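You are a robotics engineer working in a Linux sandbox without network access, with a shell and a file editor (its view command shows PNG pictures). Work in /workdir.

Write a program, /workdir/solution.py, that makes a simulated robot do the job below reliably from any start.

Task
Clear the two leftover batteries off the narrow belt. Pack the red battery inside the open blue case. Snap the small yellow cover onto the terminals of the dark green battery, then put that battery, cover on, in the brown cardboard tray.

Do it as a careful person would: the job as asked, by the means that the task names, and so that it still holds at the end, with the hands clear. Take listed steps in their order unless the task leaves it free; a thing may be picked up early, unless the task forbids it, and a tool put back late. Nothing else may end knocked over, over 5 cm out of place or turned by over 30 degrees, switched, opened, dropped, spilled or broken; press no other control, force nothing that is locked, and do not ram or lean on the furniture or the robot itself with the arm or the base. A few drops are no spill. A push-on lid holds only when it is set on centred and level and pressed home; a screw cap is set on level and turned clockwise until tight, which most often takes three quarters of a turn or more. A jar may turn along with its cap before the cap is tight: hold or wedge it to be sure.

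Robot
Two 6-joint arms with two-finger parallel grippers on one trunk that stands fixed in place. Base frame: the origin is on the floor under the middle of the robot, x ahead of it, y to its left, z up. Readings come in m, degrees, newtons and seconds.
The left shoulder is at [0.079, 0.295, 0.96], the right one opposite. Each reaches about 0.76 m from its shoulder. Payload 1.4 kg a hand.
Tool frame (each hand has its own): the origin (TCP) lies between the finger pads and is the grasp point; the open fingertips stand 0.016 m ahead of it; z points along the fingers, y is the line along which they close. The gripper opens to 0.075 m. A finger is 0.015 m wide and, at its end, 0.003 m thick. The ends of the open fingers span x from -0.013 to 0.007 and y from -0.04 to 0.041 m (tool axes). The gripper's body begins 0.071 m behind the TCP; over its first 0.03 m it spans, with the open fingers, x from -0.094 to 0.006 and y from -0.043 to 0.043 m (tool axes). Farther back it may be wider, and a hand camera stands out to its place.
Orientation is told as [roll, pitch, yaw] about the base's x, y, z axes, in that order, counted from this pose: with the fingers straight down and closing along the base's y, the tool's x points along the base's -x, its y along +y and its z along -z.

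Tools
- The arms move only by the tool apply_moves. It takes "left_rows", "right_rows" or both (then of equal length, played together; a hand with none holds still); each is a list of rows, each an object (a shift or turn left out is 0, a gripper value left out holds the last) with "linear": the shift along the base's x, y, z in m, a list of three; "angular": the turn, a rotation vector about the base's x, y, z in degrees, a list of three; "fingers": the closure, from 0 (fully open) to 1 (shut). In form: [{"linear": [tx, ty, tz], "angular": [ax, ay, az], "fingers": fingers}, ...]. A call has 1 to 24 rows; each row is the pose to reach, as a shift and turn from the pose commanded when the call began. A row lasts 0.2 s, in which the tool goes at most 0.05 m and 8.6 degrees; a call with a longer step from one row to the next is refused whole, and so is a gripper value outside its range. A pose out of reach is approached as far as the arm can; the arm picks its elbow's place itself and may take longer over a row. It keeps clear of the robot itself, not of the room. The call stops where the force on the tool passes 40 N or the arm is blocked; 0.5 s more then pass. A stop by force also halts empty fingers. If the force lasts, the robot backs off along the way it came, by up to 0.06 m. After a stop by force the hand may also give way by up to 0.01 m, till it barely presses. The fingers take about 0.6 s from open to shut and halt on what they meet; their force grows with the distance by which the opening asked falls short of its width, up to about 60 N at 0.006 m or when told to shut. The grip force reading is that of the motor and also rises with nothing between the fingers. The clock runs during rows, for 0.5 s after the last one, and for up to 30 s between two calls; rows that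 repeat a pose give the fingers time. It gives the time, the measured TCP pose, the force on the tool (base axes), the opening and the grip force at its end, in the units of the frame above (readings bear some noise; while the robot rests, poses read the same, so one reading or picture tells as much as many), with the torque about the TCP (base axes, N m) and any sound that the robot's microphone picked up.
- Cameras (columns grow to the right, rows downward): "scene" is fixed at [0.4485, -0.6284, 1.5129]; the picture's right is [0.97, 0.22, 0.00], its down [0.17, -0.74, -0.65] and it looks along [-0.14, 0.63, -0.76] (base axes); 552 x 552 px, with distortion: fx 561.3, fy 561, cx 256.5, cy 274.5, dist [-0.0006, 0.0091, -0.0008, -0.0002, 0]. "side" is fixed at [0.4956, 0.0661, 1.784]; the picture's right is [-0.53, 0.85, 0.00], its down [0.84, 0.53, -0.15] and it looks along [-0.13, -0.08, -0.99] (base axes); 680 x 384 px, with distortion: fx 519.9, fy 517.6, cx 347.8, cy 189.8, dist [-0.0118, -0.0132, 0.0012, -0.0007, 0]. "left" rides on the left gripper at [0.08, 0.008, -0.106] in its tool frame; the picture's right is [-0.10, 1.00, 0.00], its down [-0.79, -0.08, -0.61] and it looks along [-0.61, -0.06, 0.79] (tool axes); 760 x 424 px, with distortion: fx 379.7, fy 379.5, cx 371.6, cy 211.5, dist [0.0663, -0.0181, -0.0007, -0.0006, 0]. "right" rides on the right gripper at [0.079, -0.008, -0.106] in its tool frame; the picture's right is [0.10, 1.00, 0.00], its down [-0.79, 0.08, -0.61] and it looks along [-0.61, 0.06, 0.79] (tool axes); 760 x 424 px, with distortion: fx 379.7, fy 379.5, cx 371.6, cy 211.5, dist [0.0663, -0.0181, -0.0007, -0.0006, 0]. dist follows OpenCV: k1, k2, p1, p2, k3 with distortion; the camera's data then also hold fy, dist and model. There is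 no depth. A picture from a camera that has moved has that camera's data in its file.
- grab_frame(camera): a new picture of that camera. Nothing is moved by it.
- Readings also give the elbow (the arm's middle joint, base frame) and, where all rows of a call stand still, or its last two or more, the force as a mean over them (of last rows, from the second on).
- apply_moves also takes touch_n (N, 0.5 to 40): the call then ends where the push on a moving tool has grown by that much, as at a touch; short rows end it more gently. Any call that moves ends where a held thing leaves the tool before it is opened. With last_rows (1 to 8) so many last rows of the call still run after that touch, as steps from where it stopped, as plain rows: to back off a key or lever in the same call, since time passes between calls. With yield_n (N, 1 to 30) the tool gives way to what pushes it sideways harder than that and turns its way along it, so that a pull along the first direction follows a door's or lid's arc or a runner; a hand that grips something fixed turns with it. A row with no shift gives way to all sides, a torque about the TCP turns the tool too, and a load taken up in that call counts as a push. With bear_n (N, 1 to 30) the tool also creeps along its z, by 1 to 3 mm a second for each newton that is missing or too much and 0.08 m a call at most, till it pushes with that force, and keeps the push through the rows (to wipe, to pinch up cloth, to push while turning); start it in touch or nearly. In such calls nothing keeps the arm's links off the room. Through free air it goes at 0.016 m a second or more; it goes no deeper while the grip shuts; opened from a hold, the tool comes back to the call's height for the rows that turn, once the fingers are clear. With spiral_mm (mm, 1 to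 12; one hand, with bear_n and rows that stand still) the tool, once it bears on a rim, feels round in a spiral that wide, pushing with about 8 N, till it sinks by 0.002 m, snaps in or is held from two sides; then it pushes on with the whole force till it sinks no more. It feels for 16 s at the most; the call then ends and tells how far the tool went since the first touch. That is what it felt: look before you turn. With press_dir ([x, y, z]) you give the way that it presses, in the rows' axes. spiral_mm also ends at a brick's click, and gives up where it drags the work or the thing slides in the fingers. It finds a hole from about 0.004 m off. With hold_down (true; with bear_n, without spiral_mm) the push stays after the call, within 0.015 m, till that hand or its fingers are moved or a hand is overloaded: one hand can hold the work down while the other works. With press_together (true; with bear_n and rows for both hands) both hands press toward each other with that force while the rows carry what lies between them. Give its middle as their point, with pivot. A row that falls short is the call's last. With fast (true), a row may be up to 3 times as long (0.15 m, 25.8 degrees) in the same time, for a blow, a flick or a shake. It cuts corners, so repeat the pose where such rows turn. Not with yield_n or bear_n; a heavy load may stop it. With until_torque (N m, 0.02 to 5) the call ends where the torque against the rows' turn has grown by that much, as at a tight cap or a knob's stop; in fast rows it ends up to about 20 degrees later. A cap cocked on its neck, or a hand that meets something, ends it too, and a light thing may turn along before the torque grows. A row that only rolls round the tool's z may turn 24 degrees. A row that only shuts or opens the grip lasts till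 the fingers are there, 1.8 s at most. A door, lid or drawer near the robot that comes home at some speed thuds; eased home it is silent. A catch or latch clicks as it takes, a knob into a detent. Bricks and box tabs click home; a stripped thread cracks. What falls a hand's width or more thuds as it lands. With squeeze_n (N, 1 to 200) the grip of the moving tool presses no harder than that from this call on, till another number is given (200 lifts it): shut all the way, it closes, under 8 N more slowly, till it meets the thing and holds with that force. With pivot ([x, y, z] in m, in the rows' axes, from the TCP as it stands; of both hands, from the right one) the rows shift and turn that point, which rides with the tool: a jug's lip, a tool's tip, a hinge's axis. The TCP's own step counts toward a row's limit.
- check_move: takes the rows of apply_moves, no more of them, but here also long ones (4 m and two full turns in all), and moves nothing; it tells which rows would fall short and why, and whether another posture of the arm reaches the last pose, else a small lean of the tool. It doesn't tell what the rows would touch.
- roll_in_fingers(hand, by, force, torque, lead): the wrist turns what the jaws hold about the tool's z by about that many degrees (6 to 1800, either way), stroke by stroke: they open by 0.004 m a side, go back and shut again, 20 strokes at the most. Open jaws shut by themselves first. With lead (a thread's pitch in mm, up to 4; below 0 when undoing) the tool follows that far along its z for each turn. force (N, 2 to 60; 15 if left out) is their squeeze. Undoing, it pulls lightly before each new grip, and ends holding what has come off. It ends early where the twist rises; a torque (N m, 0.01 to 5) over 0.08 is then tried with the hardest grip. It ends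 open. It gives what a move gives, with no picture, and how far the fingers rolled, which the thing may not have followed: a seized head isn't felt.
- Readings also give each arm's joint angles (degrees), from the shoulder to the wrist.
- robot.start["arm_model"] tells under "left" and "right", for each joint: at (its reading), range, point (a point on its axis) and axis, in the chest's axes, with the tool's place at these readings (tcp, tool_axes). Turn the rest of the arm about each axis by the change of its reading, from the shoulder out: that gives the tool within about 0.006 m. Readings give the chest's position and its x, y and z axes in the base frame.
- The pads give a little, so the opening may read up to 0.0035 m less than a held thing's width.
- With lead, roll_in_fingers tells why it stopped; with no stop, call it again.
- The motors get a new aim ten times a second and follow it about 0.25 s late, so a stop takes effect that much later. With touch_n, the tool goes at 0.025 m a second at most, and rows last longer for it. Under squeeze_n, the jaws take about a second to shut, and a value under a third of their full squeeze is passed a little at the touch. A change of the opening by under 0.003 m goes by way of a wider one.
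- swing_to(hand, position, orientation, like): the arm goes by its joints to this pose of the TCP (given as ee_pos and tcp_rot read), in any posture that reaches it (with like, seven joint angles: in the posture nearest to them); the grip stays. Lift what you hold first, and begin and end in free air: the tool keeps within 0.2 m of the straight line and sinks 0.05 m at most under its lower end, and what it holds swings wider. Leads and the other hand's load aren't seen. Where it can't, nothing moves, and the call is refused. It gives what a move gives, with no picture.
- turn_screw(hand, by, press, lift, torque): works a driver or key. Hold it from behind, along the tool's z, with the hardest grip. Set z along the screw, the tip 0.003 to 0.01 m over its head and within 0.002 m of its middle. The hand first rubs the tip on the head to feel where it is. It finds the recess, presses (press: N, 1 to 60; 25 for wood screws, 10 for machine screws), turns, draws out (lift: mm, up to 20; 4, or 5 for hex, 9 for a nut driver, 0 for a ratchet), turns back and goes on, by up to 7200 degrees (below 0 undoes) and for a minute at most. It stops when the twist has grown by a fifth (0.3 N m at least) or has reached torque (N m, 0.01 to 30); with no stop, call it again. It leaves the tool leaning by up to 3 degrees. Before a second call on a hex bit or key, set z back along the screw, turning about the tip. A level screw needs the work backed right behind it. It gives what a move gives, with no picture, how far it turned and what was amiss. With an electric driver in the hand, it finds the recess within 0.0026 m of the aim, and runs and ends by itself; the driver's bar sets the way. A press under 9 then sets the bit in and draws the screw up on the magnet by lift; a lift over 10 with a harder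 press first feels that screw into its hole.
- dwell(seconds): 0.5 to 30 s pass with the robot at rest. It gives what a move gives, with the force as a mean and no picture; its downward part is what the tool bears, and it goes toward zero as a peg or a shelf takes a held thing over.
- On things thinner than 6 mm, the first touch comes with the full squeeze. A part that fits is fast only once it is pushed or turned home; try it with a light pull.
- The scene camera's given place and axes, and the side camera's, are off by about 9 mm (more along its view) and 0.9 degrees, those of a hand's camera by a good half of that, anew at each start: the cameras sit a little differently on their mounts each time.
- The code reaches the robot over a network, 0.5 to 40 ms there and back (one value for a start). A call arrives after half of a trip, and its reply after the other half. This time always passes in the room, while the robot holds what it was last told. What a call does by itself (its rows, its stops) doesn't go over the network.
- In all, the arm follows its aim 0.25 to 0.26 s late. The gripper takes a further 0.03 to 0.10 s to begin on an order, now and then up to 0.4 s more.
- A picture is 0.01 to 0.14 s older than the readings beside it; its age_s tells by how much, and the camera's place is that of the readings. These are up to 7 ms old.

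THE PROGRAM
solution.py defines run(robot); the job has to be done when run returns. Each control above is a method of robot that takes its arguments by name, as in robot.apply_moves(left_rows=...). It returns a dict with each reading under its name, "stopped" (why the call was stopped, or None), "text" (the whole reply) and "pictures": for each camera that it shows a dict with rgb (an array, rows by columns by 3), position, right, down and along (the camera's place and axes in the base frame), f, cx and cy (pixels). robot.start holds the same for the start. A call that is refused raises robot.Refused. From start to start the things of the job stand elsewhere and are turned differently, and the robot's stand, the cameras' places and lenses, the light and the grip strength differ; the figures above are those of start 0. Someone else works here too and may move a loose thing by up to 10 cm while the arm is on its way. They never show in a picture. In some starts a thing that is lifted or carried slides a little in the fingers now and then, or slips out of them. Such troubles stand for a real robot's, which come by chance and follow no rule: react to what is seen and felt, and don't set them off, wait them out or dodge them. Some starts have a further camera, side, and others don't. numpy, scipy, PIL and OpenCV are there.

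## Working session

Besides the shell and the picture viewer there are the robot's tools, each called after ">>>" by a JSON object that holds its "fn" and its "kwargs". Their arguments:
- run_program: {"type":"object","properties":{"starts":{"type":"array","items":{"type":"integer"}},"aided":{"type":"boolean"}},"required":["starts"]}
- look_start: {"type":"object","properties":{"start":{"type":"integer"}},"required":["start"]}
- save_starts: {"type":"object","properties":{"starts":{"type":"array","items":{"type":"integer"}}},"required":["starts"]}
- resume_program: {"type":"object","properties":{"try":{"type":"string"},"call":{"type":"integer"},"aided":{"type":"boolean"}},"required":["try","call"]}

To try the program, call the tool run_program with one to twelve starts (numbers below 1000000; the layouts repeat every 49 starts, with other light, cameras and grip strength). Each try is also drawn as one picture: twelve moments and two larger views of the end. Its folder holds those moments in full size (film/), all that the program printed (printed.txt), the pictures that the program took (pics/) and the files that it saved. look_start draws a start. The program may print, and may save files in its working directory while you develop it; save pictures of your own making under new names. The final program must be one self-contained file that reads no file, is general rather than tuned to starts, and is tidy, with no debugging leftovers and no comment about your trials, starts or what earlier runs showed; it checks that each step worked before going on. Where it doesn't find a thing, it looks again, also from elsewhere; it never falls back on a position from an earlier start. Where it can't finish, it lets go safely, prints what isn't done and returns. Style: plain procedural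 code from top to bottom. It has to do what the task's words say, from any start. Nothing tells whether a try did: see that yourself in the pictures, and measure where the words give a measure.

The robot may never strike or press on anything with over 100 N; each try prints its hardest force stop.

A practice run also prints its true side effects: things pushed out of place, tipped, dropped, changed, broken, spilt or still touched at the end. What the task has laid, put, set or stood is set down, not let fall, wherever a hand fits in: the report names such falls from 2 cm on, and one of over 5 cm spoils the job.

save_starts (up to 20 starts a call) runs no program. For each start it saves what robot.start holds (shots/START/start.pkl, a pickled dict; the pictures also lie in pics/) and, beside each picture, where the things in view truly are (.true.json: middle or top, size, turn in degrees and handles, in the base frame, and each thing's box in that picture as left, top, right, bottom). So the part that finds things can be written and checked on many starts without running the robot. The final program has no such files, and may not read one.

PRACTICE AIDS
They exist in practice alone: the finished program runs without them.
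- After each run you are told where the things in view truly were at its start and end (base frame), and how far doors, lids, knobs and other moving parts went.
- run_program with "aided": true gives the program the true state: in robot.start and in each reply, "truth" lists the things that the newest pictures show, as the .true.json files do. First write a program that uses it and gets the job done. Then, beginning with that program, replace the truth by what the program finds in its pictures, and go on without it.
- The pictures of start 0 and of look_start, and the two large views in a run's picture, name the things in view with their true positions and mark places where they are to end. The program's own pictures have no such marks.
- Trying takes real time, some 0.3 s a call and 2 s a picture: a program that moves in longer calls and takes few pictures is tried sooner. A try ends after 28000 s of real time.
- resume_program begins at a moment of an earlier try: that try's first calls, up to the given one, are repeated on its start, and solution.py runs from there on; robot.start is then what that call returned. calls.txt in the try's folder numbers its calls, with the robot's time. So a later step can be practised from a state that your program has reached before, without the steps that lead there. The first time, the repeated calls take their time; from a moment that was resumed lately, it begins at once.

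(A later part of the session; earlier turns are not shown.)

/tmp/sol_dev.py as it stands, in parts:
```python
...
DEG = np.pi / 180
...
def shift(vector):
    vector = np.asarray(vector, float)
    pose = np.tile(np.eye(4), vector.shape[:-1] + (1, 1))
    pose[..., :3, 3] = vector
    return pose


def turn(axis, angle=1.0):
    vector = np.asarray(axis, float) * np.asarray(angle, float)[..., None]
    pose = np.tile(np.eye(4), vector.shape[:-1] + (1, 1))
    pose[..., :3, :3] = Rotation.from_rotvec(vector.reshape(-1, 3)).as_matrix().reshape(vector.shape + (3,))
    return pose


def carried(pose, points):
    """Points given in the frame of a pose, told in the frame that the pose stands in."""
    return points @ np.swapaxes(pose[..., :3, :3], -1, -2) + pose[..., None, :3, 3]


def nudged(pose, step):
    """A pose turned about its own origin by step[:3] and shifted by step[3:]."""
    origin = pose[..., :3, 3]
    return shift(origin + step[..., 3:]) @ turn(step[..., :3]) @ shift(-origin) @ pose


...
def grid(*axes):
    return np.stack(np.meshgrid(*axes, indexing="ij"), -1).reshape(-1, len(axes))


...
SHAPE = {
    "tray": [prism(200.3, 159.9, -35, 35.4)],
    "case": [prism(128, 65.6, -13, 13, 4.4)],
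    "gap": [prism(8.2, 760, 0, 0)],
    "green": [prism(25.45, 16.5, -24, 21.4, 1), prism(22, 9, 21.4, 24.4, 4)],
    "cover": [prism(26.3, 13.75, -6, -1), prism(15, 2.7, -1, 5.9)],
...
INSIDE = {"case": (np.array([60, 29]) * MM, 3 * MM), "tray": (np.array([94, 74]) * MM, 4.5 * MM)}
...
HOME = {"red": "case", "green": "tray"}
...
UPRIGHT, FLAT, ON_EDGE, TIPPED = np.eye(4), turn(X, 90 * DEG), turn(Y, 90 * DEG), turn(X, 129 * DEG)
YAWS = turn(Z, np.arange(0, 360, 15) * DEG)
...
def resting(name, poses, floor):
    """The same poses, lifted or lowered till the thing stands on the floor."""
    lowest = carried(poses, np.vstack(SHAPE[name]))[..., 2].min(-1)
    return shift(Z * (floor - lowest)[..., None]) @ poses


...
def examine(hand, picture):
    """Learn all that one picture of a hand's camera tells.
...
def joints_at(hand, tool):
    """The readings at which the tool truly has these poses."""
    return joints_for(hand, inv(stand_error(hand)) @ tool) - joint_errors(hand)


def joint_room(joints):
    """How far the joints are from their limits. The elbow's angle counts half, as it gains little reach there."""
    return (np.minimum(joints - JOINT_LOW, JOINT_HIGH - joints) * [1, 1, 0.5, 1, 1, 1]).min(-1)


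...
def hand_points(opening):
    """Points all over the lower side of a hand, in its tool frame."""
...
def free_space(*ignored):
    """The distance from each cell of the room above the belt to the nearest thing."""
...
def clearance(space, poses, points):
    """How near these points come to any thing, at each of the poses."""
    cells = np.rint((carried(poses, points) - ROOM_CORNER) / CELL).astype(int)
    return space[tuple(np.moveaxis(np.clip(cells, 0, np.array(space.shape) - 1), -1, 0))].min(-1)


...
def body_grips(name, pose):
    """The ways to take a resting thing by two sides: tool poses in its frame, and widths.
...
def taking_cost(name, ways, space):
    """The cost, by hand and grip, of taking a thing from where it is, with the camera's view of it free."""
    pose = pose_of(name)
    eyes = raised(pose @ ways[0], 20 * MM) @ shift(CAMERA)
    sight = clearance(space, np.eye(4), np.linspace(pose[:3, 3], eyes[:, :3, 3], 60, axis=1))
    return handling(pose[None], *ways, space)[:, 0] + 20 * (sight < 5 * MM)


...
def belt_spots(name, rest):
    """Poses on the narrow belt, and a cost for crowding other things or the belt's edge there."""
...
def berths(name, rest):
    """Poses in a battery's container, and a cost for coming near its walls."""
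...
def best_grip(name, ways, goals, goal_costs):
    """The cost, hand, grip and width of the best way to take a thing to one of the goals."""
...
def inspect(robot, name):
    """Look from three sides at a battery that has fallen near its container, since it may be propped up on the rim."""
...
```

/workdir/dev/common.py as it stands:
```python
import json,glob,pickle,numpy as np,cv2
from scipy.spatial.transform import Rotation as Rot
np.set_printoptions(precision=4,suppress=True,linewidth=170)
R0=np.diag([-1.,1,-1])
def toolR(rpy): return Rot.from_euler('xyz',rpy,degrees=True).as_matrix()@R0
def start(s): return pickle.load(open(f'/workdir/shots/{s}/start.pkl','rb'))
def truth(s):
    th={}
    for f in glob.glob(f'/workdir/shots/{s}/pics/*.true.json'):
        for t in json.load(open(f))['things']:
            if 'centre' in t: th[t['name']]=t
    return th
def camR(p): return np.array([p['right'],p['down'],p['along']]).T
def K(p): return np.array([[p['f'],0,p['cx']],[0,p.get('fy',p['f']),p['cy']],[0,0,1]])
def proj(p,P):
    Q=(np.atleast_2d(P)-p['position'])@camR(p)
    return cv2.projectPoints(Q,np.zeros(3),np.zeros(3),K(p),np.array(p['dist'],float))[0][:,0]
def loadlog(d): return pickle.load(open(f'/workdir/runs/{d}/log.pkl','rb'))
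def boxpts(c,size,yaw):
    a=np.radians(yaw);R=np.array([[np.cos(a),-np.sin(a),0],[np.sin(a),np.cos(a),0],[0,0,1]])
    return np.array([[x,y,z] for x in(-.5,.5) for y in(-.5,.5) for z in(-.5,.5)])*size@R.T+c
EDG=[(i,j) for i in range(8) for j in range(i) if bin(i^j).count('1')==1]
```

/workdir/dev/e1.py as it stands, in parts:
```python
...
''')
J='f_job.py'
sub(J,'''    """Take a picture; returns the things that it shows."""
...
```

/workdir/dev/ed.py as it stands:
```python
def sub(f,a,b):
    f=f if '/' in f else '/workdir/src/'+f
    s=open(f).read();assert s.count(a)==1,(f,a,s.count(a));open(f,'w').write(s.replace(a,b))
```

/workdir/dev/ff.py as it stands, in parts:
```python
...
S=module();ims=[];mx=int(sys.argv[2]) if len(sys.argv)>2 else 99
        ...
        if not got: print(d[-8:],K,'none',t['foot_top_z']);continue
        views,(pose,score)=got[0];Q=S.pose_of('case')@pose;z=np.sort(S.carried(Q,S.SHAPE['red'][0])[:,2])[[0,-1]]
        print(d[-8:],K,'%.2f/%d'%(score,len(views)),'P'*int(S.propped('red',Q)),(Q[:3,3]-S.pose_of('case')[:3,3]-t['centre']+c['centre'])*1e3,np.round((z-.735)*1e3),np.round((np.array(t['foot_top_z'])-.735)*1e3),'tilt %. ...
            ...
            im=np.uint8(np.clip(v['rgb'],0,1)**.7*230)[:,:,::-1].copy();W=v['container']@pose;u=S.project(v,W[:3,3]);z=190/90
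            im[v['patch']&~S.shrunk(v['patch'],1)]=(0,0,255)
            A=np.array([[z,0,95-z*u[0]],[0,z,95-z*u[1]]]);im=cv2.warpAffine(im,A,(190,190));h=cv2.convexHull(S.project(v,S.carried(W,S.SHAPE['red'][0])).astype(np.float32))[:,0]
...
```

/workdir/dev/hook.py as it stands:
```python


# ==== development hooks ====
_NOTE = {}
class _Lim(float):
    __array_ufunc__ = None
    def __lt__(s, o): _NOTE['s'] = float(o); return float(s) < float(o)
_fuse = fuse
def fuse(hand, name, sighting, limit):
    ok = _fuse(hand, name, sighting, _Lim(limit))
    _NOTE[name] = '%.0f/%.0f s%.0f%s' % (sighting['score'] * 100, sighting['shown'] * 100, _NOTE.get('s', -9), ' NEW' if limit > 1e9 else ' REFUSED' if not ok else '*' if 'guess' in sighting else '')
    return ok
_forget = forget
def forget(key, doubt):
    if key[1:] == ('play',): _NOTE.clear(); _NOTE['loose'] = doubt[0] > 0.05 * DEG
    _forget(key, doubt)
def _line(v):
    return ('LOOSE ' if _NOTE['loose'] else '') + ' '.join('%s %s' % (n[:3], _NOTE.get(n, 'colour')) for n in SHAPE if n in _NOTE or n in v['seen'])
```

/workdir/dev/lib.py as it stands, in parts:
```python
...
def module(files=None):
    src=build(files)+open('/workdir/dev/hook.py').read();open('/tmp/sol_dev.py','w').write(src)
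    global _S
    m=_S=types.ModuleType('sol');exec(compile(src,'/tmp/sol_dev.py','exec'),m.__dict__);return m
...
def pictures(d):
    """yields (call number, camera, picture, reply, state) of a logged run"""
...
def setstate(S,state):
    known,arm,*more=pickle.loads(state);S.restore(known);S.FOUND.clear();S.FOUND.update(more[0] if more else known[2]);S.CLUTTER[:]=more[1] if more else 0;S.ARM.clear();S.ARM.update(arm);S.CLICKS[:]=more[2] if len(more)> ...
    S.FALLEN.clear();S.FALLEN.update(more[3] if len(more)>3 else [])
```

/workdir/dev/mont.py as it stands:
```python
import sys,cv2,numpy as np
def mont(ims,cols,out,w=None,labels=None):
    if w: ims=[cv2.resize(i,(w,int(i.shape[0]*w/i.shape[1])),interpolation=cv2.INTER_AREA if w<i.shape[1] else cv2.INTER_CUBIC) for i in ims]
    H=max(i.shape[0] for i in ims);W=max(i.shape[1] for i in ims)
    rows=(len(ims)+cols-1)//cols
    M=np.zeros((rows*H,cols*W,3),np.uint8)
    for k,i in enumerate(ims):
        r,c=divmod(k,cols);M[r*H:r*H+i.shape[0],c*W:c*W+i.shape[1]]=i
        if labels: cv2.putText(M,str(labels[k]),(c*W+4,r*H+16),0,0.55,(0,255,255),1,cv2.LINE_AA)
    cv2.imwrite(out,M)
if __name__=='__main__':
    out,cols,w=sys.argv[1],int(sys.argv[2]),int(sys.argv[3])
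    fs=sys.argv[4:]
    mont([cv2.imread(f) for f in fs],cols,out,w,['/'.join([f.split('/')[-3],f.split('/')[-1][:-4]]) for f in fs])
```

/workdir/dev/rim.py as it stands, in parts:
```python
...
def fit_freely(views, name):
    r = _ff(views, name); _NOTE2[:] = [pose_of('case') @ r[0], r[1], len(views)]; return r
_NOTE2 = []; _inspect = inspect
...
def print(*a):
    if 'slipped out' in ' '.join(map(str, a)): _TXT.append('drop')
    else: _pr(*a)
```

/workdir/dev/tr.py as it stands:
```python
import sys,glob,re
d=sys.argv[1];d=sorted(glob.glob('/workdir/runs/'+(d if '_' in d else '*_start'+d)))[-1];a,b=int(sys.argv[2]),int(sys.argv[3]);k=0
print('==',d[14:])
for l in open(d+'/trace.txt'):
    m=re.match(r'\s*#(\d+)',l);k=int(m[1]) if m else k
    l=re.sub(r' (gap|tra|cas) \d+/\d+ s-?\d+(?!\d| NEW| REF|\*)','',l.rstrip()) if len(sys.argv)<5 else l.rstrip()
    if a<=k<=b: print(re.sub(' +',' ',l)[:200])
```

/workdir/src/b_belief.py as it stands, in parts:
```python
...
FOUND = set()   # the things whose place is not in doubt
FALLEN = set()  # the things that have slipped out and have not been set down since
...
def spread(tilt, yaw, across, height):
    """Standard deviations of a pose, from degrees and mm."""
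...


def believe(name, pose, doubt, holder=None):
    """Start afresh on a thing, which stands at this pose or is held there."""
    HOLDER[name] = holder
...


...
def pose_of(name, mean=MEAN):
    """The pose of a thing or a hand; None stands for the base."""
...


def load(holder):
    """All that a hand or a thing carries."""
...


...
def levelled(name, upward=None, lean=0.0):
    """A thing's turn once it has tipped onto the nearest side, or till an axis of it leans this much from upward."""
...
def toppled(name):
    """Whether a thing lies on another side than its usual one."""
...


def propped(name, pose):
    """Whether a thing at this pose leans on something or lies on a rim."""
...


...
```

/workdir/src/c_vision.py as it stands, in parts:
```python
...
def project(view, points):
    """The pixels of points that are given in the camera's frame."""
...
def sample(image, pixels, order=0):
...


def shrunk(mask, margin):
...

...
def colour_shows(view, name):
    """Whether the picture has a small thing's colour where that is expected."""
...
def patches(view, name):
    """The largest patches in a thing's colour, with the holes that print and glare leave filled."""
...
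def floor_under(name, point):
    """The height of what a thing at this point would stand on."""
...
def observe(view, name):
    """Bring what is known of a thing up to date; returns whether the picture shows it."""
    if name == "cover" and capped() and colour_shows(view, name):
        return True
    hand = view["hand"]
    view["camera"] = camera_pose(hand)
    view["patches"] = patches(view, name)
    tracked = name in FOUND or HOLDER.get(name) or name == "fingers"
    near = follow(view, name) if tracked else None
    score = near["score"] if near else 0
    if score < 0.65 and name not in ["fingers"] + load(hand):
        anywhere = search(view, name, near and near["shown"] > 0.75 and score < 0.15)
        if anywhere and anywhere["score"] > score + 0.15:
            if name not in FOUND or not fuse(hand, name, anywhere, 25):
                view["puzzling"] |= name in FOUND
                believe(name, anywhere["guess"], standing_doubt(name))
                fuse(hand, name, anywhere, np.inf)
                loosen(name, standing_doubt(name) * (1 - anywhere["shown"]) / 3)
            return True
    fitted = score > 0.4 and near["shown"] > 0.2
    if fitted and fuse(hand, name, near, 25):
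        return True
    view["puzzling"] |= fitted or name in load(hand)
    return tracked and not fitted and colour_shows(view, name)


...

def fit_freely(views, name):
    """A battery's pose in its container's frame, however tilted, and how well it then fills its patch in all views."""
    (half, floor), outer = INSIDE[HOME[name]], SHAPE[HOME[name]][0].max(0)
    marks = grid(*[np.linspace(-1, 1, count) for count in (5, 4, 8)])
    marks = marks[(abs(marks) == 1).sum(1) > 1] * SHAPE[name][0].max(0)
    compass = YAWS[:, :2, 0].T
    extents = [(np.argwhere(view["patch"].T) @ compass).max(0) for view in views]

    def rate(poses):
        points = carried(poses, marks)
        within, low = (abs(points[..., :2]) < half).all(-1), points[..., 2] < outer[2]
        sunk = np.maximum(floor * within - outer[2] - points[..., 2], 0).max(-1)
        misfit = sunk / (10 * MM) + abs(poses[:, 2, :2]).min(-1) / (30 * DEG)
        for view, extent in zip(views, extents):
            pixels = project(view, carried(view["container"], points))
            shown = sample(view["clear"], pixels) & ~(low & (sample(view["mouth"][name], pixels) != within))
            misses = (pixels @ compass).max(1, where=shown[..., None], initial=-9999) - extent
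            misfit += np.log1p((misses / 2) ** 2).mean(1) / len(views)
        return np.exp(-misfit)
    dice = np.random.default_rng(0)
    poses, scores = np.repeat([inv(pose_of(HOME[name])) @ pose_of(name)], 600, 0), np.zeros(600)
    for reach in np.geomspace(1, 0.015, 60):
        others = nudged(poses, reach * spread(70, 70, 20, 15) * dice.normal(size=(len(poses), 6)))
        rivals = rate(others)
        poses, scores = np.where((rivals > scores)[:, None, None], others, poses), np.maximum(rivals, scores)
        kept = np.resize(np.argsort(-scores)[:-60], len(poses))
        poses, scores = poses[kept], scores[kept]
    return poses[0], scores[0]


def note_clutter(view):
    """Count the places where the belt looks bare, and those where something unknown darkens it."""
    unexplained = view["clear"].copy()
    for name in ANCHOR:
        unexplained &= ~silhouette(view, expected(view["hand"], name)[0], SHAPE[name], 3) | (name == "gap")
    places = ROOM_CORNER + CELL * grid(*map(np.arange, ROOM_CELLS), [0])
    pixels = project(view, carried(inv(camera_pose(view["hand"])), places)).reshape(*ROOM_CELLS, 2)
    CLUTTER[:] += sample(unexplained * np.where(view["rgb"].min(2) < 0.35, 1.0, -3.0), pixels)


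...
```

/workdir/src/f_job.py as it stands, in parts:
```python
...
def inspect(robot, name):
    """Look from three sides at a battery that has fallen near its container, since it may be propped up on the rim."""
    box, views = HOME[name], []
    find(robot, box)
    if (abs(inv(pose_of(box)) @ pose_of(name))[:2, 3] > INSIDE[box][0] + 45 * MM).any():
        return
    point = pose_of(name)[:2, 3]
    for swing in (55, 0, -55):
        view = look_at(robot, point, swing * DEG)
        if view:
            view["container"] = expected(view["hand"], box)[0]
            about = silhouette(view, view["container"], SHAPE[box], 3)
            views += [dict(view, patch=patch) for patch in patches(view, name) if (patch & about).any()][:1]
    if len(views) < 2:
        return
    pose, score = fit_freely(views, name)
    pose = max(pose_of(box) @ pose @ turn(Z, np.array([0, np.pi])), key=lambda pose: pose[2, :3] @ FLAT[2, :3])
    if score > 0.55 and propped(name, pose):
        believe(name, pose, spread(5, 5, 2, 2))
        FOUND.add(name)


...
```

>>> {"fn": "run_program", "kwargs": {"starts": [43,140,142,143], "aided": true}}

```text
start 43: the program ran to its end; ended at 149 s after 81 calls; force stops 0; side effects: none; picture: runs/037_start43/film.png
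truly, at the start (base frame, m): block battery middle [0.616, 0.137, 0.744], turned 79.0 degrees; blue battery case top [0.511, 0.299, 0.738], turned 95.0 degrees; used battery middle [0.483, -0.08, 0.759], turned 92.0 degrees; shipping tray top [0.545, -0.269, 0.74], turned 108.0 degrees; terminal cover middle [0.52, -0.1, 0.741], turned -90.0 degrees; shipping tray middle [0.545, -0.269, 0.771], turned 108.0 degrees; battery case middle [0.511, 0.299, 0.748], turned 95.0 degrees
truly, at the end (base frame, m): block battery middle [0.534, 0.35, 0.77], turned 168.0 degrees; blue battery case top [0.511, 0.299, 0.738], turned 95.0 degrees; used battery middle [0.483, -0.08, 0.759], turned 92.0 degrees; shipping tray top [0.545, -0.269, 0.74], turned 108.0 degrees; battery case middle [0.511, 0.299, 0.748], turned 95.0 degrees; shipping tray middle [0.545, -0.269, 0.771], turned 108.0 degrees; tape measure middle [0.75, 0.192, 0.768], turned -90.0 degrees; terminal cover middle [0.52, -0.1, 0.741], turned -90.0 degrees
truly, parts that move: infeed mode selector turns from -35 (shut) to 35 (open) degrees: -35 at the start, -35 to -35 on the way, -35 at the end; infeed start button slides from 0 (shut) to 3 (open) mm: -0 at the start, -0 to -0 on the way, -0 at the end; infeed emergency stop slides from 0 (shut) to 6 (open) mm: 0 at the start, 0 to 0 on the way, 0 at the end
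#44 FREE 0.50/3 P [-2.1 -2.3  3.7] [16. 61.] [26. 43.]
#46 Setback: the red battery is not where it was
#65 Setback: no hand gets at the red battery
#66 Setback: no hand gets at the red battery
#67 Setback: no hand gets at the red battery
#80 Setback: no hand gets at the red battery
#81 print:1550 < print:1629 < run:1509 < run:1592 RuntimeError('repeated Setback: no hand gets at the red battery')
#10 survey:0 #59 survey:0 #78 survey:0 | calls 81 pics 24 cpu 39

start 140: the program ran to its end; ended at 72 s after 46 calls; force stops 0; side effects: none; picture: runs/037_start140/film.png
truly, at the start (base frame, m): block battery middle [0.423, -0.031, 0.744], turned 131.0 degrees; blue battery case top [0.43, 0.134, 0.738], turned 73.0 degrees; used battery middle [0.5, -0.05, 0.759], turned -30.0 degrees; shipping tray top [0.459, -0.312, 0.74], turned -103.0 degrees; shipping tray middle [0.459, -0.312, 0.771], turned -103.0 degrees; terminal cover middle [0.42, -0.15, 0.741], turned -90.0 degrees; battery case middle [0.43, 0.134, 0.748], turned 73.0 degrees
truly, at the end (base frame, m): block battery middle [0.428, 0.16, 0.748], turned -4.0 degrees; blue battery case top [0.43, 0.134, 0.738], turned 73.0 degrees; used battery middle [0.5, -0.05, 0.759], turned -30.0 degrees; shipping tray top [0.459, -0.312, 0.74], turned -103.0 degrees; shipping tray middle [0.459, -0.312, 0.771], turned -103.0 degrees; terminal cover middle [0.42, -0.15, 0.741], turned -90.0 degrees; battery case middle [0.43, 0.134, 0.748], turned 73.0 degrees
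truly, parts that move: infeed start button slides from 0 (shut) to 3 (open) mm: -0 at the start, -0 to -0 on the way, -0 at the end; infeed mode selector turns from -35 (shut) to 35 (open) degrees: -35 at the start, -35 to -35 on the way, -35 at the end; infeed emergency stop slides from 0 (shut) to 6 (open) mm: 0 at the start, 0 to 0 on the way, 0 at the end; infeed main switch turns from 0 (shut) to 90 (open) degrees: 90 at the start, 90 to 90 on the way, 90 at the end
#44 FREE 0.61/3  [-1.2  0.8 -0.3] [ 3. 22.] [ 4. 21.]
#44 Setback: no hand gets at the red battery
#10 survey:0 | calls 46 pics 11 cpu 13

start 142: the program ran to its end; ended at 93 s after 54 calls; force stops 0; side effects: none; picture: runs/037_start142/film.png
truly, at the start (base frame, m): block battery middle [0.519, -0.026, 0.744], turned -77.0 degrees; blue battery case top [0.47, 0.278, 0.739], turned -47.0 degrees; used battery middle [0.465, 0.065, 0.759], turned 83.0 degrees; shipping tray top [0.506, -0.425, 0.739], turned -85.0 degrees; terminal cover middle [0.47, -0.15, 0.741], turned -90.0 degrees; battery case middle [0.47, 0.278, 0.749], turned -47.0 degrees; shipping tray middle [0.506, -0.425, 0.77], turned -85.0 degrees
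truly, at the end (base frame, m): block battery middle [0.46, 0.273, 0.753], turned 177.0 degrees; blue battery case top [0.47, 0.278, 0.739], turned -46.0 degrees; used battery middle [0.465, 0.065, 0.759], turned 83.0 degrees; shipping tray top [0.506, -0.425, 0.739], turned -85.0 degrees; battery case middle [0.47, 0.278, 0.749], turned -46.0 degrees; shipping tray middle [0.506, -0.425, 0.77], turned -85.0 degrees; terminal cover middle [0.47, -0.15, 0.741], turned -90.0 degrees
truly, parts that move: infeed start button slides from 0 (shut) to 3 (open) mm: -0 at the start, -0 to -0 on the way, -0 at the end; infeed mode selector turns from -35 (shut) to 35 (open) degrees: -35 at the start, -35 to -35 on the way, -35 at the end; infeed emergency stop slides from 0 (shut) to 6 (open) mm: 0 at the start, 0 to 0 on the way, 0 at the end; infeed main switch turns from 0 (shut) to 90 (open) degrees: 90 at the start, 90 to 90 on the way, 90 at the end
#42 FREE 0.53/3  [-0.7 -0.3 -0.8] [ 3. 30.] [ 4. 31.]
#42 Setback: no hand gets at the red battery
#10 survey:0 #53 survey:0 | calls 54 pics 15 cpu 22

start 143: the program ran to its end; ended at 152 s after 80 calls; force stops 0; side effects: none; picture: runs/037_start143/film.png
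truly, at the start (base frame, m): block battery middle [0.532, -0.016, 0.744], turned -165.0 degrees; blue battery case top [0.484, 0.103, 0.738], turned -175.0 degrees; used battery middle [0.443, -0.022, 0.759], turned 70.0 degrees; shipping tray top [0.534, -0.38, 0.739], turned -88.0 degrees; terminal cover middle [0.47, -0.15, 0.741], turned -90.0 degrees; battery case middle [0.484, 0.103, 0.748], turned -175.0 degrees; shipping tray middle [0.534, -0.38, 0.77], turned -88.0 degrees
truly, at the end (base frame, m): block battery middle [0.438, 0.076, 0.77], turned 107.0 degrees; blue battery case top [0.484, 0.103, 0.739], turned -175.0 degrees; used battery middle [0.443, -0.022, 0.759], turned 70.0 degrees; shipping tray top [0.534, -0.38, 0.739], turned -88.0 degrees; battery case middle [0.484, 0.103, 0.749], turned -175.0 degrees; terminal cover middle [0.47, -0.15, 0.741], turned -90.0 degrees; shipping tray middle [0.534, -0.38, 0.77], turned -88.0 degrees; tape measure middle [0.7, 0.108, 0.768], turned -90.0 degrees
truly, parts that move: infeed start button slides from 0 (shut) to 3 (open) mm: -0 at the start, -0 to -0 on the way, -0 at the end; infeed mode selector turns from -35 (shut) to 35 (open) degrees: -35 at the start, -35 to -35 on the way, -35 at the end; infeed emergency stop slides from 0 (shut) to 6 (open) mm: 0 at the start, 0 to 0 on the way, 0 at the end
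#12 Setback: the red battery is not where it was
#47 FREE 0.53/3 P [-0.6 -0.6 -0.6] [22. 47.] [26. 44.]
#47 Setback: no hand gets at the red battery
#63 Setback: no hand gets at the red battery
#64 Setback: no hand gets at the red battery
#65 Setback: no hand gets at the red battery
#80 print:1550 < print:1629 < run:1509 < run:1592 RuntimeError('repeated Setback: no hand gets at the red battery')
#10 survey:0 #59 survey:0 #76 survey:0 | calls 80 pics 25 cpu 42
```

```bash
cd /workdir/dev; OMP_NUM_THREADS=1 timeout 500 python3 ff.py '037_*43' 1
```

```text
start143 47 0.53/3 P [-0.6 -0.6 -0.6] [22. 47.] [26. 44.] tilt 9/1 2s
_start43 44 0.50/3 P [-2.1 -2.3  3.7] [16. 61.] [26. 43.] tilt 90/0 2s
```

View /workdir/dev/m.png

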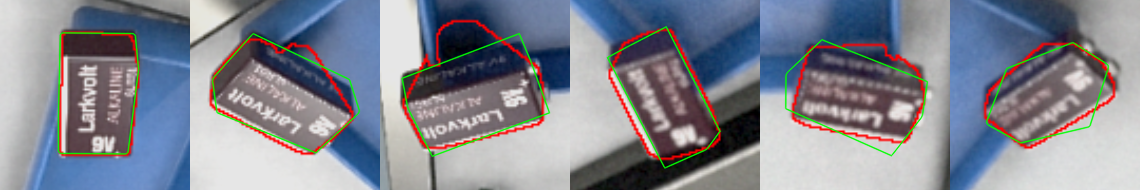

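```bash
cd /workdir/dev; python3 - <<'E'
from ed import sub
s=open('../src/c_vision.py').read()
a=s.index('def fit_freely');b=s.index('def note_clutter')
s=s[:a]+'''def filling(views, name, poses):
    """How well a battery at each of these poses, in its container's frame, fills its patch in all the views."""
    marks = grid(*[np.linspace(-1, 1, count) for count in (5, 4, 8)])
    points = carried(poses, marks[(abs(marks) == 1).sum(1) > 1] * SHAPE[name][0].max(0))
    within = (abs(points[..., :2]) < INSIDE[HOME[name]][0]).all(-1)
    low = points[..., 2] < SHAPE[HOME[name]][0][:, 2].max()
    compass, misfit = YAWS[:, :2, 0].T, 0
    for view in views:
        pixels = project(view, carried(view["container"], points))
        shown = sample(view["clear"], pixels) & ~(low & (sample(view["mouth"][name], pixels) != within))
        extents = (pixels @ compass).max(1, where=shown[..., None], initial=-9999)
        misfit += np.log1p((extents - (view["patch"] @ compass).max(0)) ** 2 / 4).mean(1)
    return np.exp(-misfit / len(views))


def fit_at_rim(views, name):
    """The pose that best fills a battery's patches, be it on a floor, leaning or on the rim, and how well it does."""
    box, dice = pose_of(HOME[name]), np.random.default_rng(0)
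    rim, sides = SHAPE[HOME[name]][0][:, 2].max(), np.array([FLAT, ON_EDGE])
    leaning = turn(X, np.r_[0, 30:75:5, 90] * DEG)[:, None] @ np.array([FLAT, turn(Z, 90 * DEG) @ ON_EDGE])
    poses = np.vstack([resting(name, sides, rim), *resting(name, leaning, INSIDE[HOME[name]][1] / 2 - rim)])
    poses = (shift((inv(box) @ pose_of(name))[:3, 3] * [1, 1, 0]) @ YAWS[:, None] @ poses).reshape(-1, 4, 4)
    scores = np.zeros(len(poses))
    for reach in np.geomspace(1, 0.02, 80):
        others = nudged(poses, reach * spread(0, 25, 20, 0) * dice.normal(size=(len(poses), 6)))
        rivals = filling(views, name, others)
        poses, scores = np.where((rivals > scores)[:, None, None], others, poses), np.maximum(rivals, scores)
    return box @ poses[scores.argmax()], scores.max()


'''+s[b:]
open('../src/c_vision.py','w').write(s)
sub('f_job.py','''            views += [dict(view, patch=patch) for patch in patches(view, name) if (patch & about).any()][:1]
    if len(views) < 2:
        return
    pose, score = fit_freely(views, name)
    pose = max(pose_of(box) @ pose @ turn(Z, np.array([0, np.pi])), key=lambda pose: pose[2, :3] @ FLAT[2, :3])
    if score > 0.55 and propped(name, pose):
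        believe(name, pose, spread(5, 5, 2, 2))
        FOUND.add(name)
''','''            near = [patch for patch in patches(view, name) if (patch & about).any()]
            views += [dict(view, patch=np.argwhere(patch.T)) for patch in near[:1]]
    if len(views) > 1:
        pose, score = fit_at_rim(views, name)
        if score > 0.2:
            believe(name, pose, spread(1 + 2 * propped(name, pose), 5, 2, 1.5))
            FOUND.add(name)
''')
s=open('rim.py').read().replace('fit_freely','fit_at_rim').replace("pose_of('case') @ r[0]","r[0]");open('rim.py','w').write(s)
s=open('ff.py').read().replace('fit_freely','fit_at_rim').replace("Q=S.pose_of('case')@pose","Q=pose;pose=np.linalg.inv(S.pose_of('case'))@Q").replace("im[v['patch']&~S.shrunk(v['patch'],1)]","m=np.zeros(im.shape[:2],bool);m[v['patch'][:,1],v['patch'][:,0]]=1;im[m&~S.shrunk(m,1)]");open('ff.py','w').write(s)
E
OMP_NUM_THREADS=1 timeout 500 python3 ff.py '03[67]_*' 1;python3 mk.py hook.py foot.py rim.py; grep -n -E "^(3[0-9]|4[0-4]) " ../runs/037_start43/calls.txt | tr '\n' ' '; echo;  grep -n -E "^(3[4-9]|4[0-7]) " ../runs/037_start143/calls.txt | tr '\n' ' '
```

```text
start140 53 0.27/3  [ 0.6 -2.2  1.4] [ 1. 27.] [ 0. 26.] tilt 90/90 2s
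start141 39 0.50/3  [ 2.3 -2.6 -2.8] [ 1. 26.] [ 4. 30.] tilt 90/90 2s
start142 41 0.38/3  [ 2.6  0.1 -1.9] [ 1. 19.] [ 4. 22.] tilt 0/180 2s
_start43 57 0.49/3  [ 1.1  0.2 -2.7] [ 1. 19.] [ 4. 21.] tilt 0/180 2s
start140 44 0.55/3  [-0.9 -0.4 -2.6] [ 1. 19.] [ 4. 21.] tilt 0/180 2s
start142 42 0.49/3  [ 0.6 -0.2 -2.7] [ 1. 27.] [ 4. 31.] tilt 90/90 3s
start143 47 0.40/3 P [-1.7 -0.3  1.4] [27. 46.] [26. 44.] tilt 1/1 3s
_start43 44 0.47/3 P [-0.3 -0.2 -0.1] [26. 44.] [26. 43.] tilt 0/0 2s
1628 lines
unused ['_N']
30:30 50.1 s apply_moves 31:31 51.2 s apply_moves 32:32 53.1 s apply_moves 33:33 55.1 s apply_moves 34:34 57.0 s apply_moves 35:35 58.0 s dwell 36:36 59.1 s apply_moves 37:37 61.1 s apply_moves 38:38 63.5 s apply_moves 39:39 65.0 s apply_moves 40:40 65.0 s grab_frame 41:41 68.2 s apply_moves 42:42 68.2 s grab_frame 43:43 71.4 s apply_moves 44:44 71.4 s grab_frame 
34:34 61.4 s apply_moves 35:35 63.0 s apply_moves 36:36 64.9 s apply_moves 37:37 66.8 s apply_moves 38:38 67.9 s dwell 39:39 69.0 s apply_moves 40:40 70.9 s apply_moves 41:41 75.5 s apply_moves 42:42 79.3 s apply_moves 43:43 79.3 s grab_frame 44:44 82.4 s apply_moves 45:45 82.4 s grab_frame 46:46 86.0 s apply_moves 47:47 86.0 s grab_frame 
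```

```bash
cd /workdir/dev; python3 - <<'E'
from ed import sub
sub('f_job.py','''        if score > 0.2:
            believe(name, pose, spread(1 + 2 * propped(name, pose), 5, 2, 1.5))
            FOUND.add(name)
''','''        if not propped(name, pose):
            pose = resting(name, pose, floor_under(name, pose[:3, 3]))
        if score > 0.2:
            believe(name, pose, spread(2, 5, 3, 1.5))
            FOUND.add(name)
''')
sub('c_vision.py','''    if score < 0.65 and name not in ["fingers"] + load(hand):
''','''    on_rim = name in FOUND & FALLEN and propped(name, pose_of(name)) and colour_shows(view, name)
    if score < 0.65 and not on_rim and name not in ["fingers"] + load(hand):
''')
E
python3 mk.py hook.py foot.py rim.py
```

```text
1631 lines
unused ['_N']
```

>>> {"fn": "run_program", "kwargs": {"starts": [43,143,144,145,146,150], "aided": true}}

```text
start 43: the program ran to its end; ended at 153 s after 89 calls; force stops 0; side effects: none; picture: runs/038_start43/film.png
truly, at the start (base frame, m): block battery middle [0.616, 0.137, 0.744], turned 79.0 degrees; blue battery case top [0.511, 0.299, 0.738], turned 95.0 degrees; used battery middle [0.483, -0.08, 0.759], turned 92.0 degrees; shipping tray top [0.545, -0.269, 0.74], turned 108.0 degrees; terminal cover middle [0.52, -0.1, 0.741], turned -90.0 degrees; shipping tray middle [0.545, -0.269, 0.771], turned 108.0 degrees; battery case middle [0.511, 0.299, 0.748], turned 95.0 degrees
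truly, at the end (base frame, m): block battery middle [0.496, 0.333, 0.748], turned 6.0 degrees; blue battery case top [0.51, 0.3, 0.738], turned 96.0 degrees; used battery middle [0.483, -0.08, 0.759], turned 92.0 degrees; shipping tray top [0.545, -0.269, 0.74], turned 108.0 degrees; battery case middle [0.51, 0.3, 0.748], turned 96.0 degrees; shipping tray middle [0.545, -0.269, 0.771], turned 108.0 degrees; terminal cover middle [0.52, -0.1, 0.741], turned -90.0 degrees
truly, parts that move: infeed mode selector turns from -35 (shut) to 35 (open) degrees: -35 at the start, -35 to -35 on the way, -35 at the end; infeed start button slides from 0 (shut) to 3 (open) mm: -0 at the start, -0 to -0 on the way, -0 at the end; infeed emergency stop slides from 0 (shut) to 6 (open) mm: 0 at the start, 0 to 0 on the way, 0 at the end
#44 FREE 0.47/3 P [ 0.6 -0.7 -0.1] [26. 44.] [26. 43.]
#84 FREE 0.75/3  [-0.8  0.  -2.6] [ 1. 19.] [ 4. 21.]
#87 Setback: no hand gets at the red battery
#10 survey:0 #78 survey:0 | calls 89 pics 24 cpu 29

start 143: the program ran to its end; ended at 81 s after 48 calls; force stops 0; side effects: none; picture: runs/038_start143/film.png
truly, at the start (base frame, m): block battery middle [0.532, -0.016, 0.744], turned -165.0 degrees; blue battery case top [0.484, 0.103, 0.738], turned -175.0 degrees; used battery middle [0.443, -0.022, 0.759], turned 70.0 degrees; shipping tray top [0.534, -0.38, 0.739], turned -88.0 degrees; terminal cover middle [0.47, -0.15, 0.741], turned -90.0 degrees; battery case middle [0.484, 0.103, 0.748], turned -175.0 degrees; shipping tray middle [0.534, -0.38, 0.77], turned -88.0 degrees
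truly, at the end (base frame, m): block battery middle [0.521, 0.091, 0.748], turned -80.0 degrees; blue battery case top [0.484, 0.103, 0.738], turned -175.0 degrees; used battery middle [0.443, -0.022, 0.759], turned 70.0 degrees; shipping tray top [0.534, -0.38, 0.739], turned -88.0 degrees; shipping tray middle [0.534, -0.38, 0.77], turned -88.0 degrees; terminal cover middle [0.47, -0.15, 0.741], turned -90.0 degrees; battery case middle [0.484, 0.103, 0.748], turned -175.0 degrees
truly, parts that move: infeed start button slides from 0 (shut) to 3 (open) mm: -0 at the start, -0 to -0 on the way, -0 at the end; infeed mode selector turns from -35 (shut) to 35 (open) degrees: -35 at the start, -35 to -35 on the way, -35 at the end; infeed emergency stop slides from 0 (shut) to 6 (open) mm: 0 at the start, 0 to 0 on the way, 0 at the end; infeed main switch turns from 0 (shut) to 90 (open) degrees: 90 at the start, 90 to 90 on the way, 90 at the end
#46 FREE 0.57/3  [ 1.4 -0.8 -2.9] [ 1. 19.] [ 4. 22.]
#46 Setback: no hand gets at the red battery
#10 survey:0 | calls 48 pics 11 cpu 17

start 144: the program ran to its end; ended at 653 s after 424 calls; force stops 0; side effects: none; picture: runs/038_start144/film.png
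truly, at the start (base frame, m): block battery middle [0.513, 0.189, 0.744], turned -160.0 degrees; blue battery case top [0.579, 0.353, 0.738], turned 122.0 degrees; used battery middle [0.485, 0.087, 0.759], turned -137.0 degrees; shipping tray top [0.561, -0.259, 0.739], turned 86.0 degrees; terminal cover middle [0.52, -0.05, 0.741], turned -90.0 degrees; shipping tray middle [0.561, -0.259, 0.77], turned 86.0 degrees; battery case middle [0.579, 0.353, 0.748], turned 122.0 degrees
truly, at the end (base frame, m): block battery middle [0.582, 0.433, 0.756], turned 128.0 degrees; blue battery case top [0.579, 0.353, 0.738], turned 122.0 degrees; used battery middle [0.485, 0.087, 0.759], turned -137.0 degrees; shipping tray top [0.561, -0.259, 0.739], turned 86.0 degrees; terminal cover middle [0.52, -0.05, 0.741], turned -90.0 degrees; battery case middle [0.579, 0.353, 0.748], turned 122.0 degrees; shipping tray middle [0.561, -0.259, 0.77], turned 86.0 degrees; tape measure middle [0.75, 0.276, 0.768], turned -90.0 degrees
truly, parts that move: infeed mode selector turns from -35 (shut) to 35 (open) degrees: -35 at the start, -35 to -35 on the way, -35 at the end; infeed start button slides from 0 (shut) to 3 (open) mm: -0 at the start, -0 to -0 on the way, -0 at the end; infeed emergency stop slides from 0 (shut) to 6 (open) mm: 0 at the start, 0 to 0 on the way, 0 at the end
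#40 FREE 0.58/3  [-1.7  0.2 -2.6] [ 2. 19.] [ 4. 21.]
#72 FREE 0.43/3 P [ 1.7 -1.8 -0.6] [ 1. 42.] [ 2. 42.]
#213 Setback: the red battery is nowhere to be seen
#276 Setback: the red battery is nowhere to be seen
#339 Setback: the red battery is nowhere to be seen
#410 Setback: the red battery is nowhere to be seen
#424 play:1065 < command:1095 < drive:1110 < park:1134 < travel:1128 < travel:1618 < look_at:1205 < find:1229 < run:1504 < run:1594 RuntimeError('picture budget')
#10 survey:0 #151 red:1 #349 survey:0 | calls 424 pics 151 cpu 109

start 145: the program ran to its end; ended at 264 s after 178 calls; force stops 0; side effects: none; picture: runs/038_start145/film.png
truly, at the start (base frame, m): block battery middle [0.483, 0.108, 0.744], turned 94.0 degrees; blue battery case top [0.503, 0.231, 0.738], turned 73.0 degrees; used battery middle [0.532, -0.007, 0.759], turned -30.0 degrees; shipping tray top [0.508, -0.272, 0.74], turned 107.0 degrees; terminal cover middle [0.47, -0.1, 0.741], turned -90.0 degrees; shipping tray middle [0.508, -0.272, 0.771], turned 107.0 degrees; battery case middle [0.503, 0.231, 0.748], turned 73.0 degrees
truly, at the end (base frame, m): block battery middle [0.495, 0.204, 0.748], turned -30.0 degrees; blue battery case top [0.504, 0.229, 0.738], turned 73.0 degrees; used battery middle [0.532, -0.007, 0.759], turned -30.0 degrees; shipping tray top [0.508, -0.272, 0.74], turned 107.0 degrees; shipping tray middle [0.508, -0.272, 0.771], turned 107.0 degrees; battery case middle [0.504, 0.229, 0.748], turned 73.0 degrees; terminal cover middle [0.47, -0.1, 0.741], turned -90.0 degrees
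truly, parts that move: infeed mode selector turns from -35 (shut) to 35 (open) degrees: -35 at the start, -35 to -35 on the way, -35 at the end; infeed start button slides from 0 (shut) to 3 (open) mm: -0 at the start, -0 to -0 on the way, -0 at the end; infeed emergency stop slides from 0 (shut) to 6 (open) mm: 0 at the start, 0 to 0 on the way, 0 at the end; infeed main switch turns from 0 (shut) to 90 (open) degrees: 90 at the start, 90 to 90 on the way, 90 at the end
#40 FREE 0.02/3  [-46.3 -85.5  10.9] [ 2. 47.] [ 0. 26.]
#131 Setback: the red battery is not where it was
#176 FREE 0.18/3 P [ 1.2 -1.1  7.3] [ 1. 39.] [ 4. 21.]
#176 Setback: no hand gets at the red battery
#10 survey:0 #144 survey:0 | calls 178 pics 47 cpu 46

start 146: the program ran to its end; ended at 220 s after 131 calls; force stops 0; side effects: none; picture: runs/038_start146/film.png
truly, at the start (base frame, m): block battery middle [0.52, 0.158, 0.744], turned -2.0 degrees; blue battery case top [0.512, 0.285, 0.738], turned 18.0 degrees; used battery middle [0.538, -0.042, 0.759], turned -163.0 degrees; shipping tray top [0.503, -0.412, 0.74], turned -84.0 degrees; terminal cover middle [0.47, -0.15, 0.741], turned -90.0 degrees; battery case middle [0.512, 0.285, 0.748], turned 18.0 degrees; shipping tray middle [0.503, -0.412, 0.771], turned -84.0 degrees
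truly, at the end (base frame, m): block battery middle [0.553, 0.254, 0.748], turned 109.0 degrees; blue battery case top [0.511, 0.286, 0.738], turned 19.0 degrees; used battery middle [0.538, -0.042, 0.759], turned -163.0 degrees; shipping tray top [0.503, -0.412, 0.74], turned -84.0 degrees; battery case middle [0.511, 0.286, 0.748], turned 19.0 degrees; terminal cover middle [0.47, -0.15, 0.741], turned -90.0 degrees; shipping tray middle [0.503, -0.412, 0.771], turned -84.0 degrees; tape measure middle [0.7, -0.09, 0.768], turned -90.0 degrees
truly, parts that move: infeed mode selector turns from -35 (shut) to 35 (open) degrees: -35 at the start, -35 to -35 on the way, -35 at the end; infeed start button slides from 0 (shut) to 3 (open) mm: -0 at the start, -0 to -0 on the way, -0 at the end; infeed emergency stop slides from 0 (shut) to 6 (open) mm: 0 at the start, 0 to 0 on the way, 0 at the end
#12 Setback: the red battery is not where it was
#58 FREE 0.60/3 P [ 1.5 -0.4 -0.1] [26. 44.] [26. 43.]
#105 FREE 0.41/3  [1.  1.6 1.2] [ 2. 27.] [ 0. 26.]
#105 Setback: no hand gets at the red battery
#106 Setback: no hand gets at the red battery
#107 Setback: no hand gets at the red battery
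#130 Setback: no hand gets at the red battery
#131 print:1552 < print:1631 < run:1511 < run:1594 RuntimeError('repeated Setback: no hand gets at the red battery')
#10 survey:0 #52 survey:1 #99 survey:0 #118 survey:0 | calls 131 pics 37 cpu 54

start 150: the program ran to its end; ended at 365 s after 201 calls; force stops 0; side effects: none; picture: runs/038_start150/film.png
truly, at the start (base frame, m): block battery middle [0.54, 0.063, 0.744], turned -82.0 degrees; blue battery case top [0.589, 0.183, 0.738], turned 66.0 degrees; used battery middle [0.61, 0.006, 0.759], turned -132.0 degrees; shipping tray top [0.546, -0.372, 0.74], turned 5.0 degrees; terminal cover middle [0.52, -0.1, 0.741], turned -90.0 degrees; shipping tray middle [0.546, -0.372, 0.771], turned 5.0 degrees
truly, at the end (base frame, m): block battery middle [0.592, 0.227, 0.758], turned -24.0 degrees; blue battery case top [0.589, 0.183, 0.738], turned 66.0 degrees; used battery middle [0.61, 0.006, 0.759], turned -132.0 degrees; shipping tray top [0.546, -0.372, 0.74], turned 5.0 degrees; battery case middle [0.589, 0.183, 0.748], turned 66.0 degrees; shipping tray middle [0.546, -0.372, 0.771], turned 5.0 degrees; terminal cover middle [0.52, -0.1, 0.741], turned -90.0 degrees
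truly, parts that move: infeed mode selector turns from -35 (shut) to 35 (open) degrees: -35 at the start, -35 to -35 on the way, -35 at the end; infeed start button slides from 0 (shut) to 3 (open) mm: -0 at the start, -0 to -0 on the way, -0 at the end; infeed emergency stop slides from 0 (shut) to 6 (open) mm: 0 at the start, 0 to 0 on the way, 0 at the end
#12 Setback: the red battery is not where it was
#55 FREE 0.55/3 P [ 0.8  1.3 -0.2] [26. 44.] [26. 43.]
#87 FREE 0.52/3 P [ 1.3  1.3 -0.4] [26. 44.] [26. 43.]
#129 FREE 0.66/3 P [-0.7  0.4 -0.4] [ 2. 44.] [ 2. 44.]
#129 Setback: no hand gets at the red battery
#146 FREE 0.66/3 P [-0.3  0.9 -0.4] [ 1. 44.] [ 2. 44.]
#148 Setback: no hand gets at the red battery
#167 FREE 0.66/3 P [-0.   0.1 -0.3] [ 1. 44.] [ 2. 44.]
#167 Setback: no hand gets at the red battery
#184 FREE 0.64/3 P [0.  1.1 0.5] [ 1. 45.] [ 2. 44.]
#184 Setback: no hand gets at the red battery
#201 FREE 0.69/3 P [ 0.5  0.7 -0.3] [ 2. 44.] [ 2. 44.]
#201 print:1552 < print:1631 < run:1511 < run:1594 RuntimeError('repeated Setback: no hand gets at the red battery')
#10 survey:0 #49 survey:0 #123 survey:0 #140 survey:0 #161 survey:1 #178 survey:2 #195 survey:1 | calls 201 pics 63 cpu 89
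```

```bash
cd /workdir/dev; cat > nh.py <<'E'
# nh.py RUN K: why no hand gets at the red battery after the inspection ending at call K
from lib import *
np.set_printoptions(precision=1,suppress=True,linewidth=200)
S=module()
for run,K in zip(sys.argv[1::2],sys.argv[2::2]):
    G=[x for x in pictures(run) if x[0]<=int(K)][-3:];it=iter(G)
    def look_at(*a):
        k,cam,p,rep,state=next(it);setstate(S,state);return S.examine(cam,p())
    S.look_at=look_at;S.find=lambda *a:None;setstate(S,G[0][4]);S.inspect(None,'red')
    P=S.pose_of('red');print(run,(np.linalg.inv(S.pose_of('case'))@P)[:3,2:].T*[[1],[1e3]],'toppled',S.toppled('red'))
    g,w=S.body_grips('red',P);sp=S.free_space('red');T=P@g
    for i in range(0,len(g),20):
        room=S.joint_room(S.joints_at('left',T[i:i+20]))/S.DEG;gap=S.clearance(sp,T[i:i+20],S.hand_points(w[i]+S.GAPE))*1e3
        print('w%.0f h%.0f'%(w[i]*1e3,np.degrees(np.arctan2(-T[i,0,1],T[i,1,1]))),'room',np.int32(room[::2]),'gap',np.int32(gap[::2]))
    print('take',S.taking_cost('red',(g,w),sp).min(),'to belt',S.best_grip('red',S.body_grips,*S.belt_spots('red',S.levelled('red')))[0],'home',S.best_grip('red',S.body_grips,*S.berths('red',S.levelled('red')))[0])
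E
OMP_NUM_THREADS=1 timeout 300 python3 nh.py 038_start146 105 038_start150 129; python3 tr.py 038_start144 72 185 | cut -c1-110 | grep -v -E "lower_to|best_goal" | tail -42
```

```text
038_start146 [[  1.    0.1   0. ]
 [ 29.8 -43.3  -0.4]] toppled True
w18 h24 room [-19 -12  -9  -9   9  19  27  29  24  20] gap [-1 -1 -1 -1 -1 -1 -1 -1  1  1]
w18 h-156 room [-33 -33 -33 -35 -37 -39 -42 -46 -49 -53] gap [-1 -1 -1 -1 -1  1 -1 -1 -1 -1]
w45 h-66 room [-11  -9  -9   3  12  17  22  25  28  29] gap [-1 -1 -1 -1 -1 -1 -1 -1 -1 -1]
w45 h114 room [ 13  12   9   7   3   0  -5 -13 -21 -29] gap [-1 -1 -1 -1 -1 -1 -1 -1 -1 -1]
take inf to belt inf home inf
038_start150 [[  0.8  -0.   -0.6]
 [-41.5 -15.8   9.6]] toppled True
w26 h-114 room [ -7  -7  -7  -7  -7  -7 -10 -15 -21 -29] gap [5 5 5 5 7 7 7 8 8 7]
w26 h66 room [-13  -9  -7  -7  -7  -7  -7  -7  -7  -1] gap [5 5 5 5 7 7 7 7 8 7]
take inf to belt inf home inf
#72 best_grip -> red 16.9 left w26 (0.588 0.309 0.783 h30 t15)
#72 best_grip -> red 10.6 left w26 (0.588 0.309 0.783 h30 t15)
 #74 l [-0.4 0.5 0.4] red colour
#74 best_grip -> red 9.8 left w26 (0.588 0.309 0.783 h30 t15)
 #78 l [ 0.3 0. -0.3] red 45/100 s0
 #84 l [-0.1 -0.3 0.1] red 46/100 s0
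#86 grasp -> opening 25.2
 #88 l [-0.4 -0.1 -0.4] red 71/63 s0
 #90 l [0.9 0.1 1. ] red 89/62 s0
 #94 l [-0.4 0.1 -0.5] red 87/62 s0
#101 touch_down -> [ 1.1 -0.8 1.3] tilt 0.6 lag 1.6 Fz 3.7
 #105 l [-0.6 0.2 -0.2] red 80/100 s0
 #108 l [ 0.3 0.4 -0.2] gre 93/100 s1 cov 82/100 s4 red 64/100 s0 NEW
#108 best_grip -> red 8.1 left w26 (0.623 0.152 0.756 h-12 t30)
#108 best_grip -> red 12.3 left w26 (0.623 0.152 0.756 h-12 t30)
#108 best_grip -> red 8.1 left w26 (0.623 0.152 0.756 h-12 t30)
 #110 l [ 0.3 -0.3 0.5] red 74/100 s1
#110 best_grip -> red 7.0 left w26 (0.623 0.151 0.756 h-14 t30)
 #116 l [-0. 0.2 -0.1] red 80/100 s0
 #122 l [ 0. -0.2 0.1] red 87/100 s0
#124 grasp -> opening 25.5
 #126 l [-1.1 0.2 -1.6] red 90/61 s1
 #135 l [1. 0.2 0.6] LOOSE
 #138 l [-0.2 0. -0.6] LOOSE
#147 touch_down -> [ 1.9 -0.5 -0.5] tilt 0.4 lag 1.4 Fz 4.6
 #151 l [-0.1 -0.4 0.5]
#151 deliver -> red left 1
 #154 l [0.3 0.4 1. ]
 #156 l [-0.2 0.1 -0.4]
 #158 l [0.5 0.6 0.5]
 #160 l [-2.1 -0.6 -1. ] gre 94/85 s1
 #162 l [ 0.9 -0.2 -0.3] gre 79/41 s1
 #164 l [ 0.6 -0.5 -0.1] gre 72/100 s1 cov 82/100 s2
 #167 r [-3.2 -1.3 -0.1] gre colour cov 84/100 s2
 #169 r [-0.1 -0. -0.9] gre 79/73 s1
 #171 r [0.5 2.2 0.3]
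 #174 l [0.1 0.1 0.3]
 #176 l [-0. -0.3 0.2] gre 86/100 s1 cov 92/70 s1
 #178 l [-0.2 0.8 -0.6] gre 88/100 s6 cov 84/100 s4
 #181 r [-1.5 -0.7 0.3] cov 87/100 s2
 #183 r [ 0.2 -0.2 0.2]
 #185 r [0.1 0.8 0.2]
```

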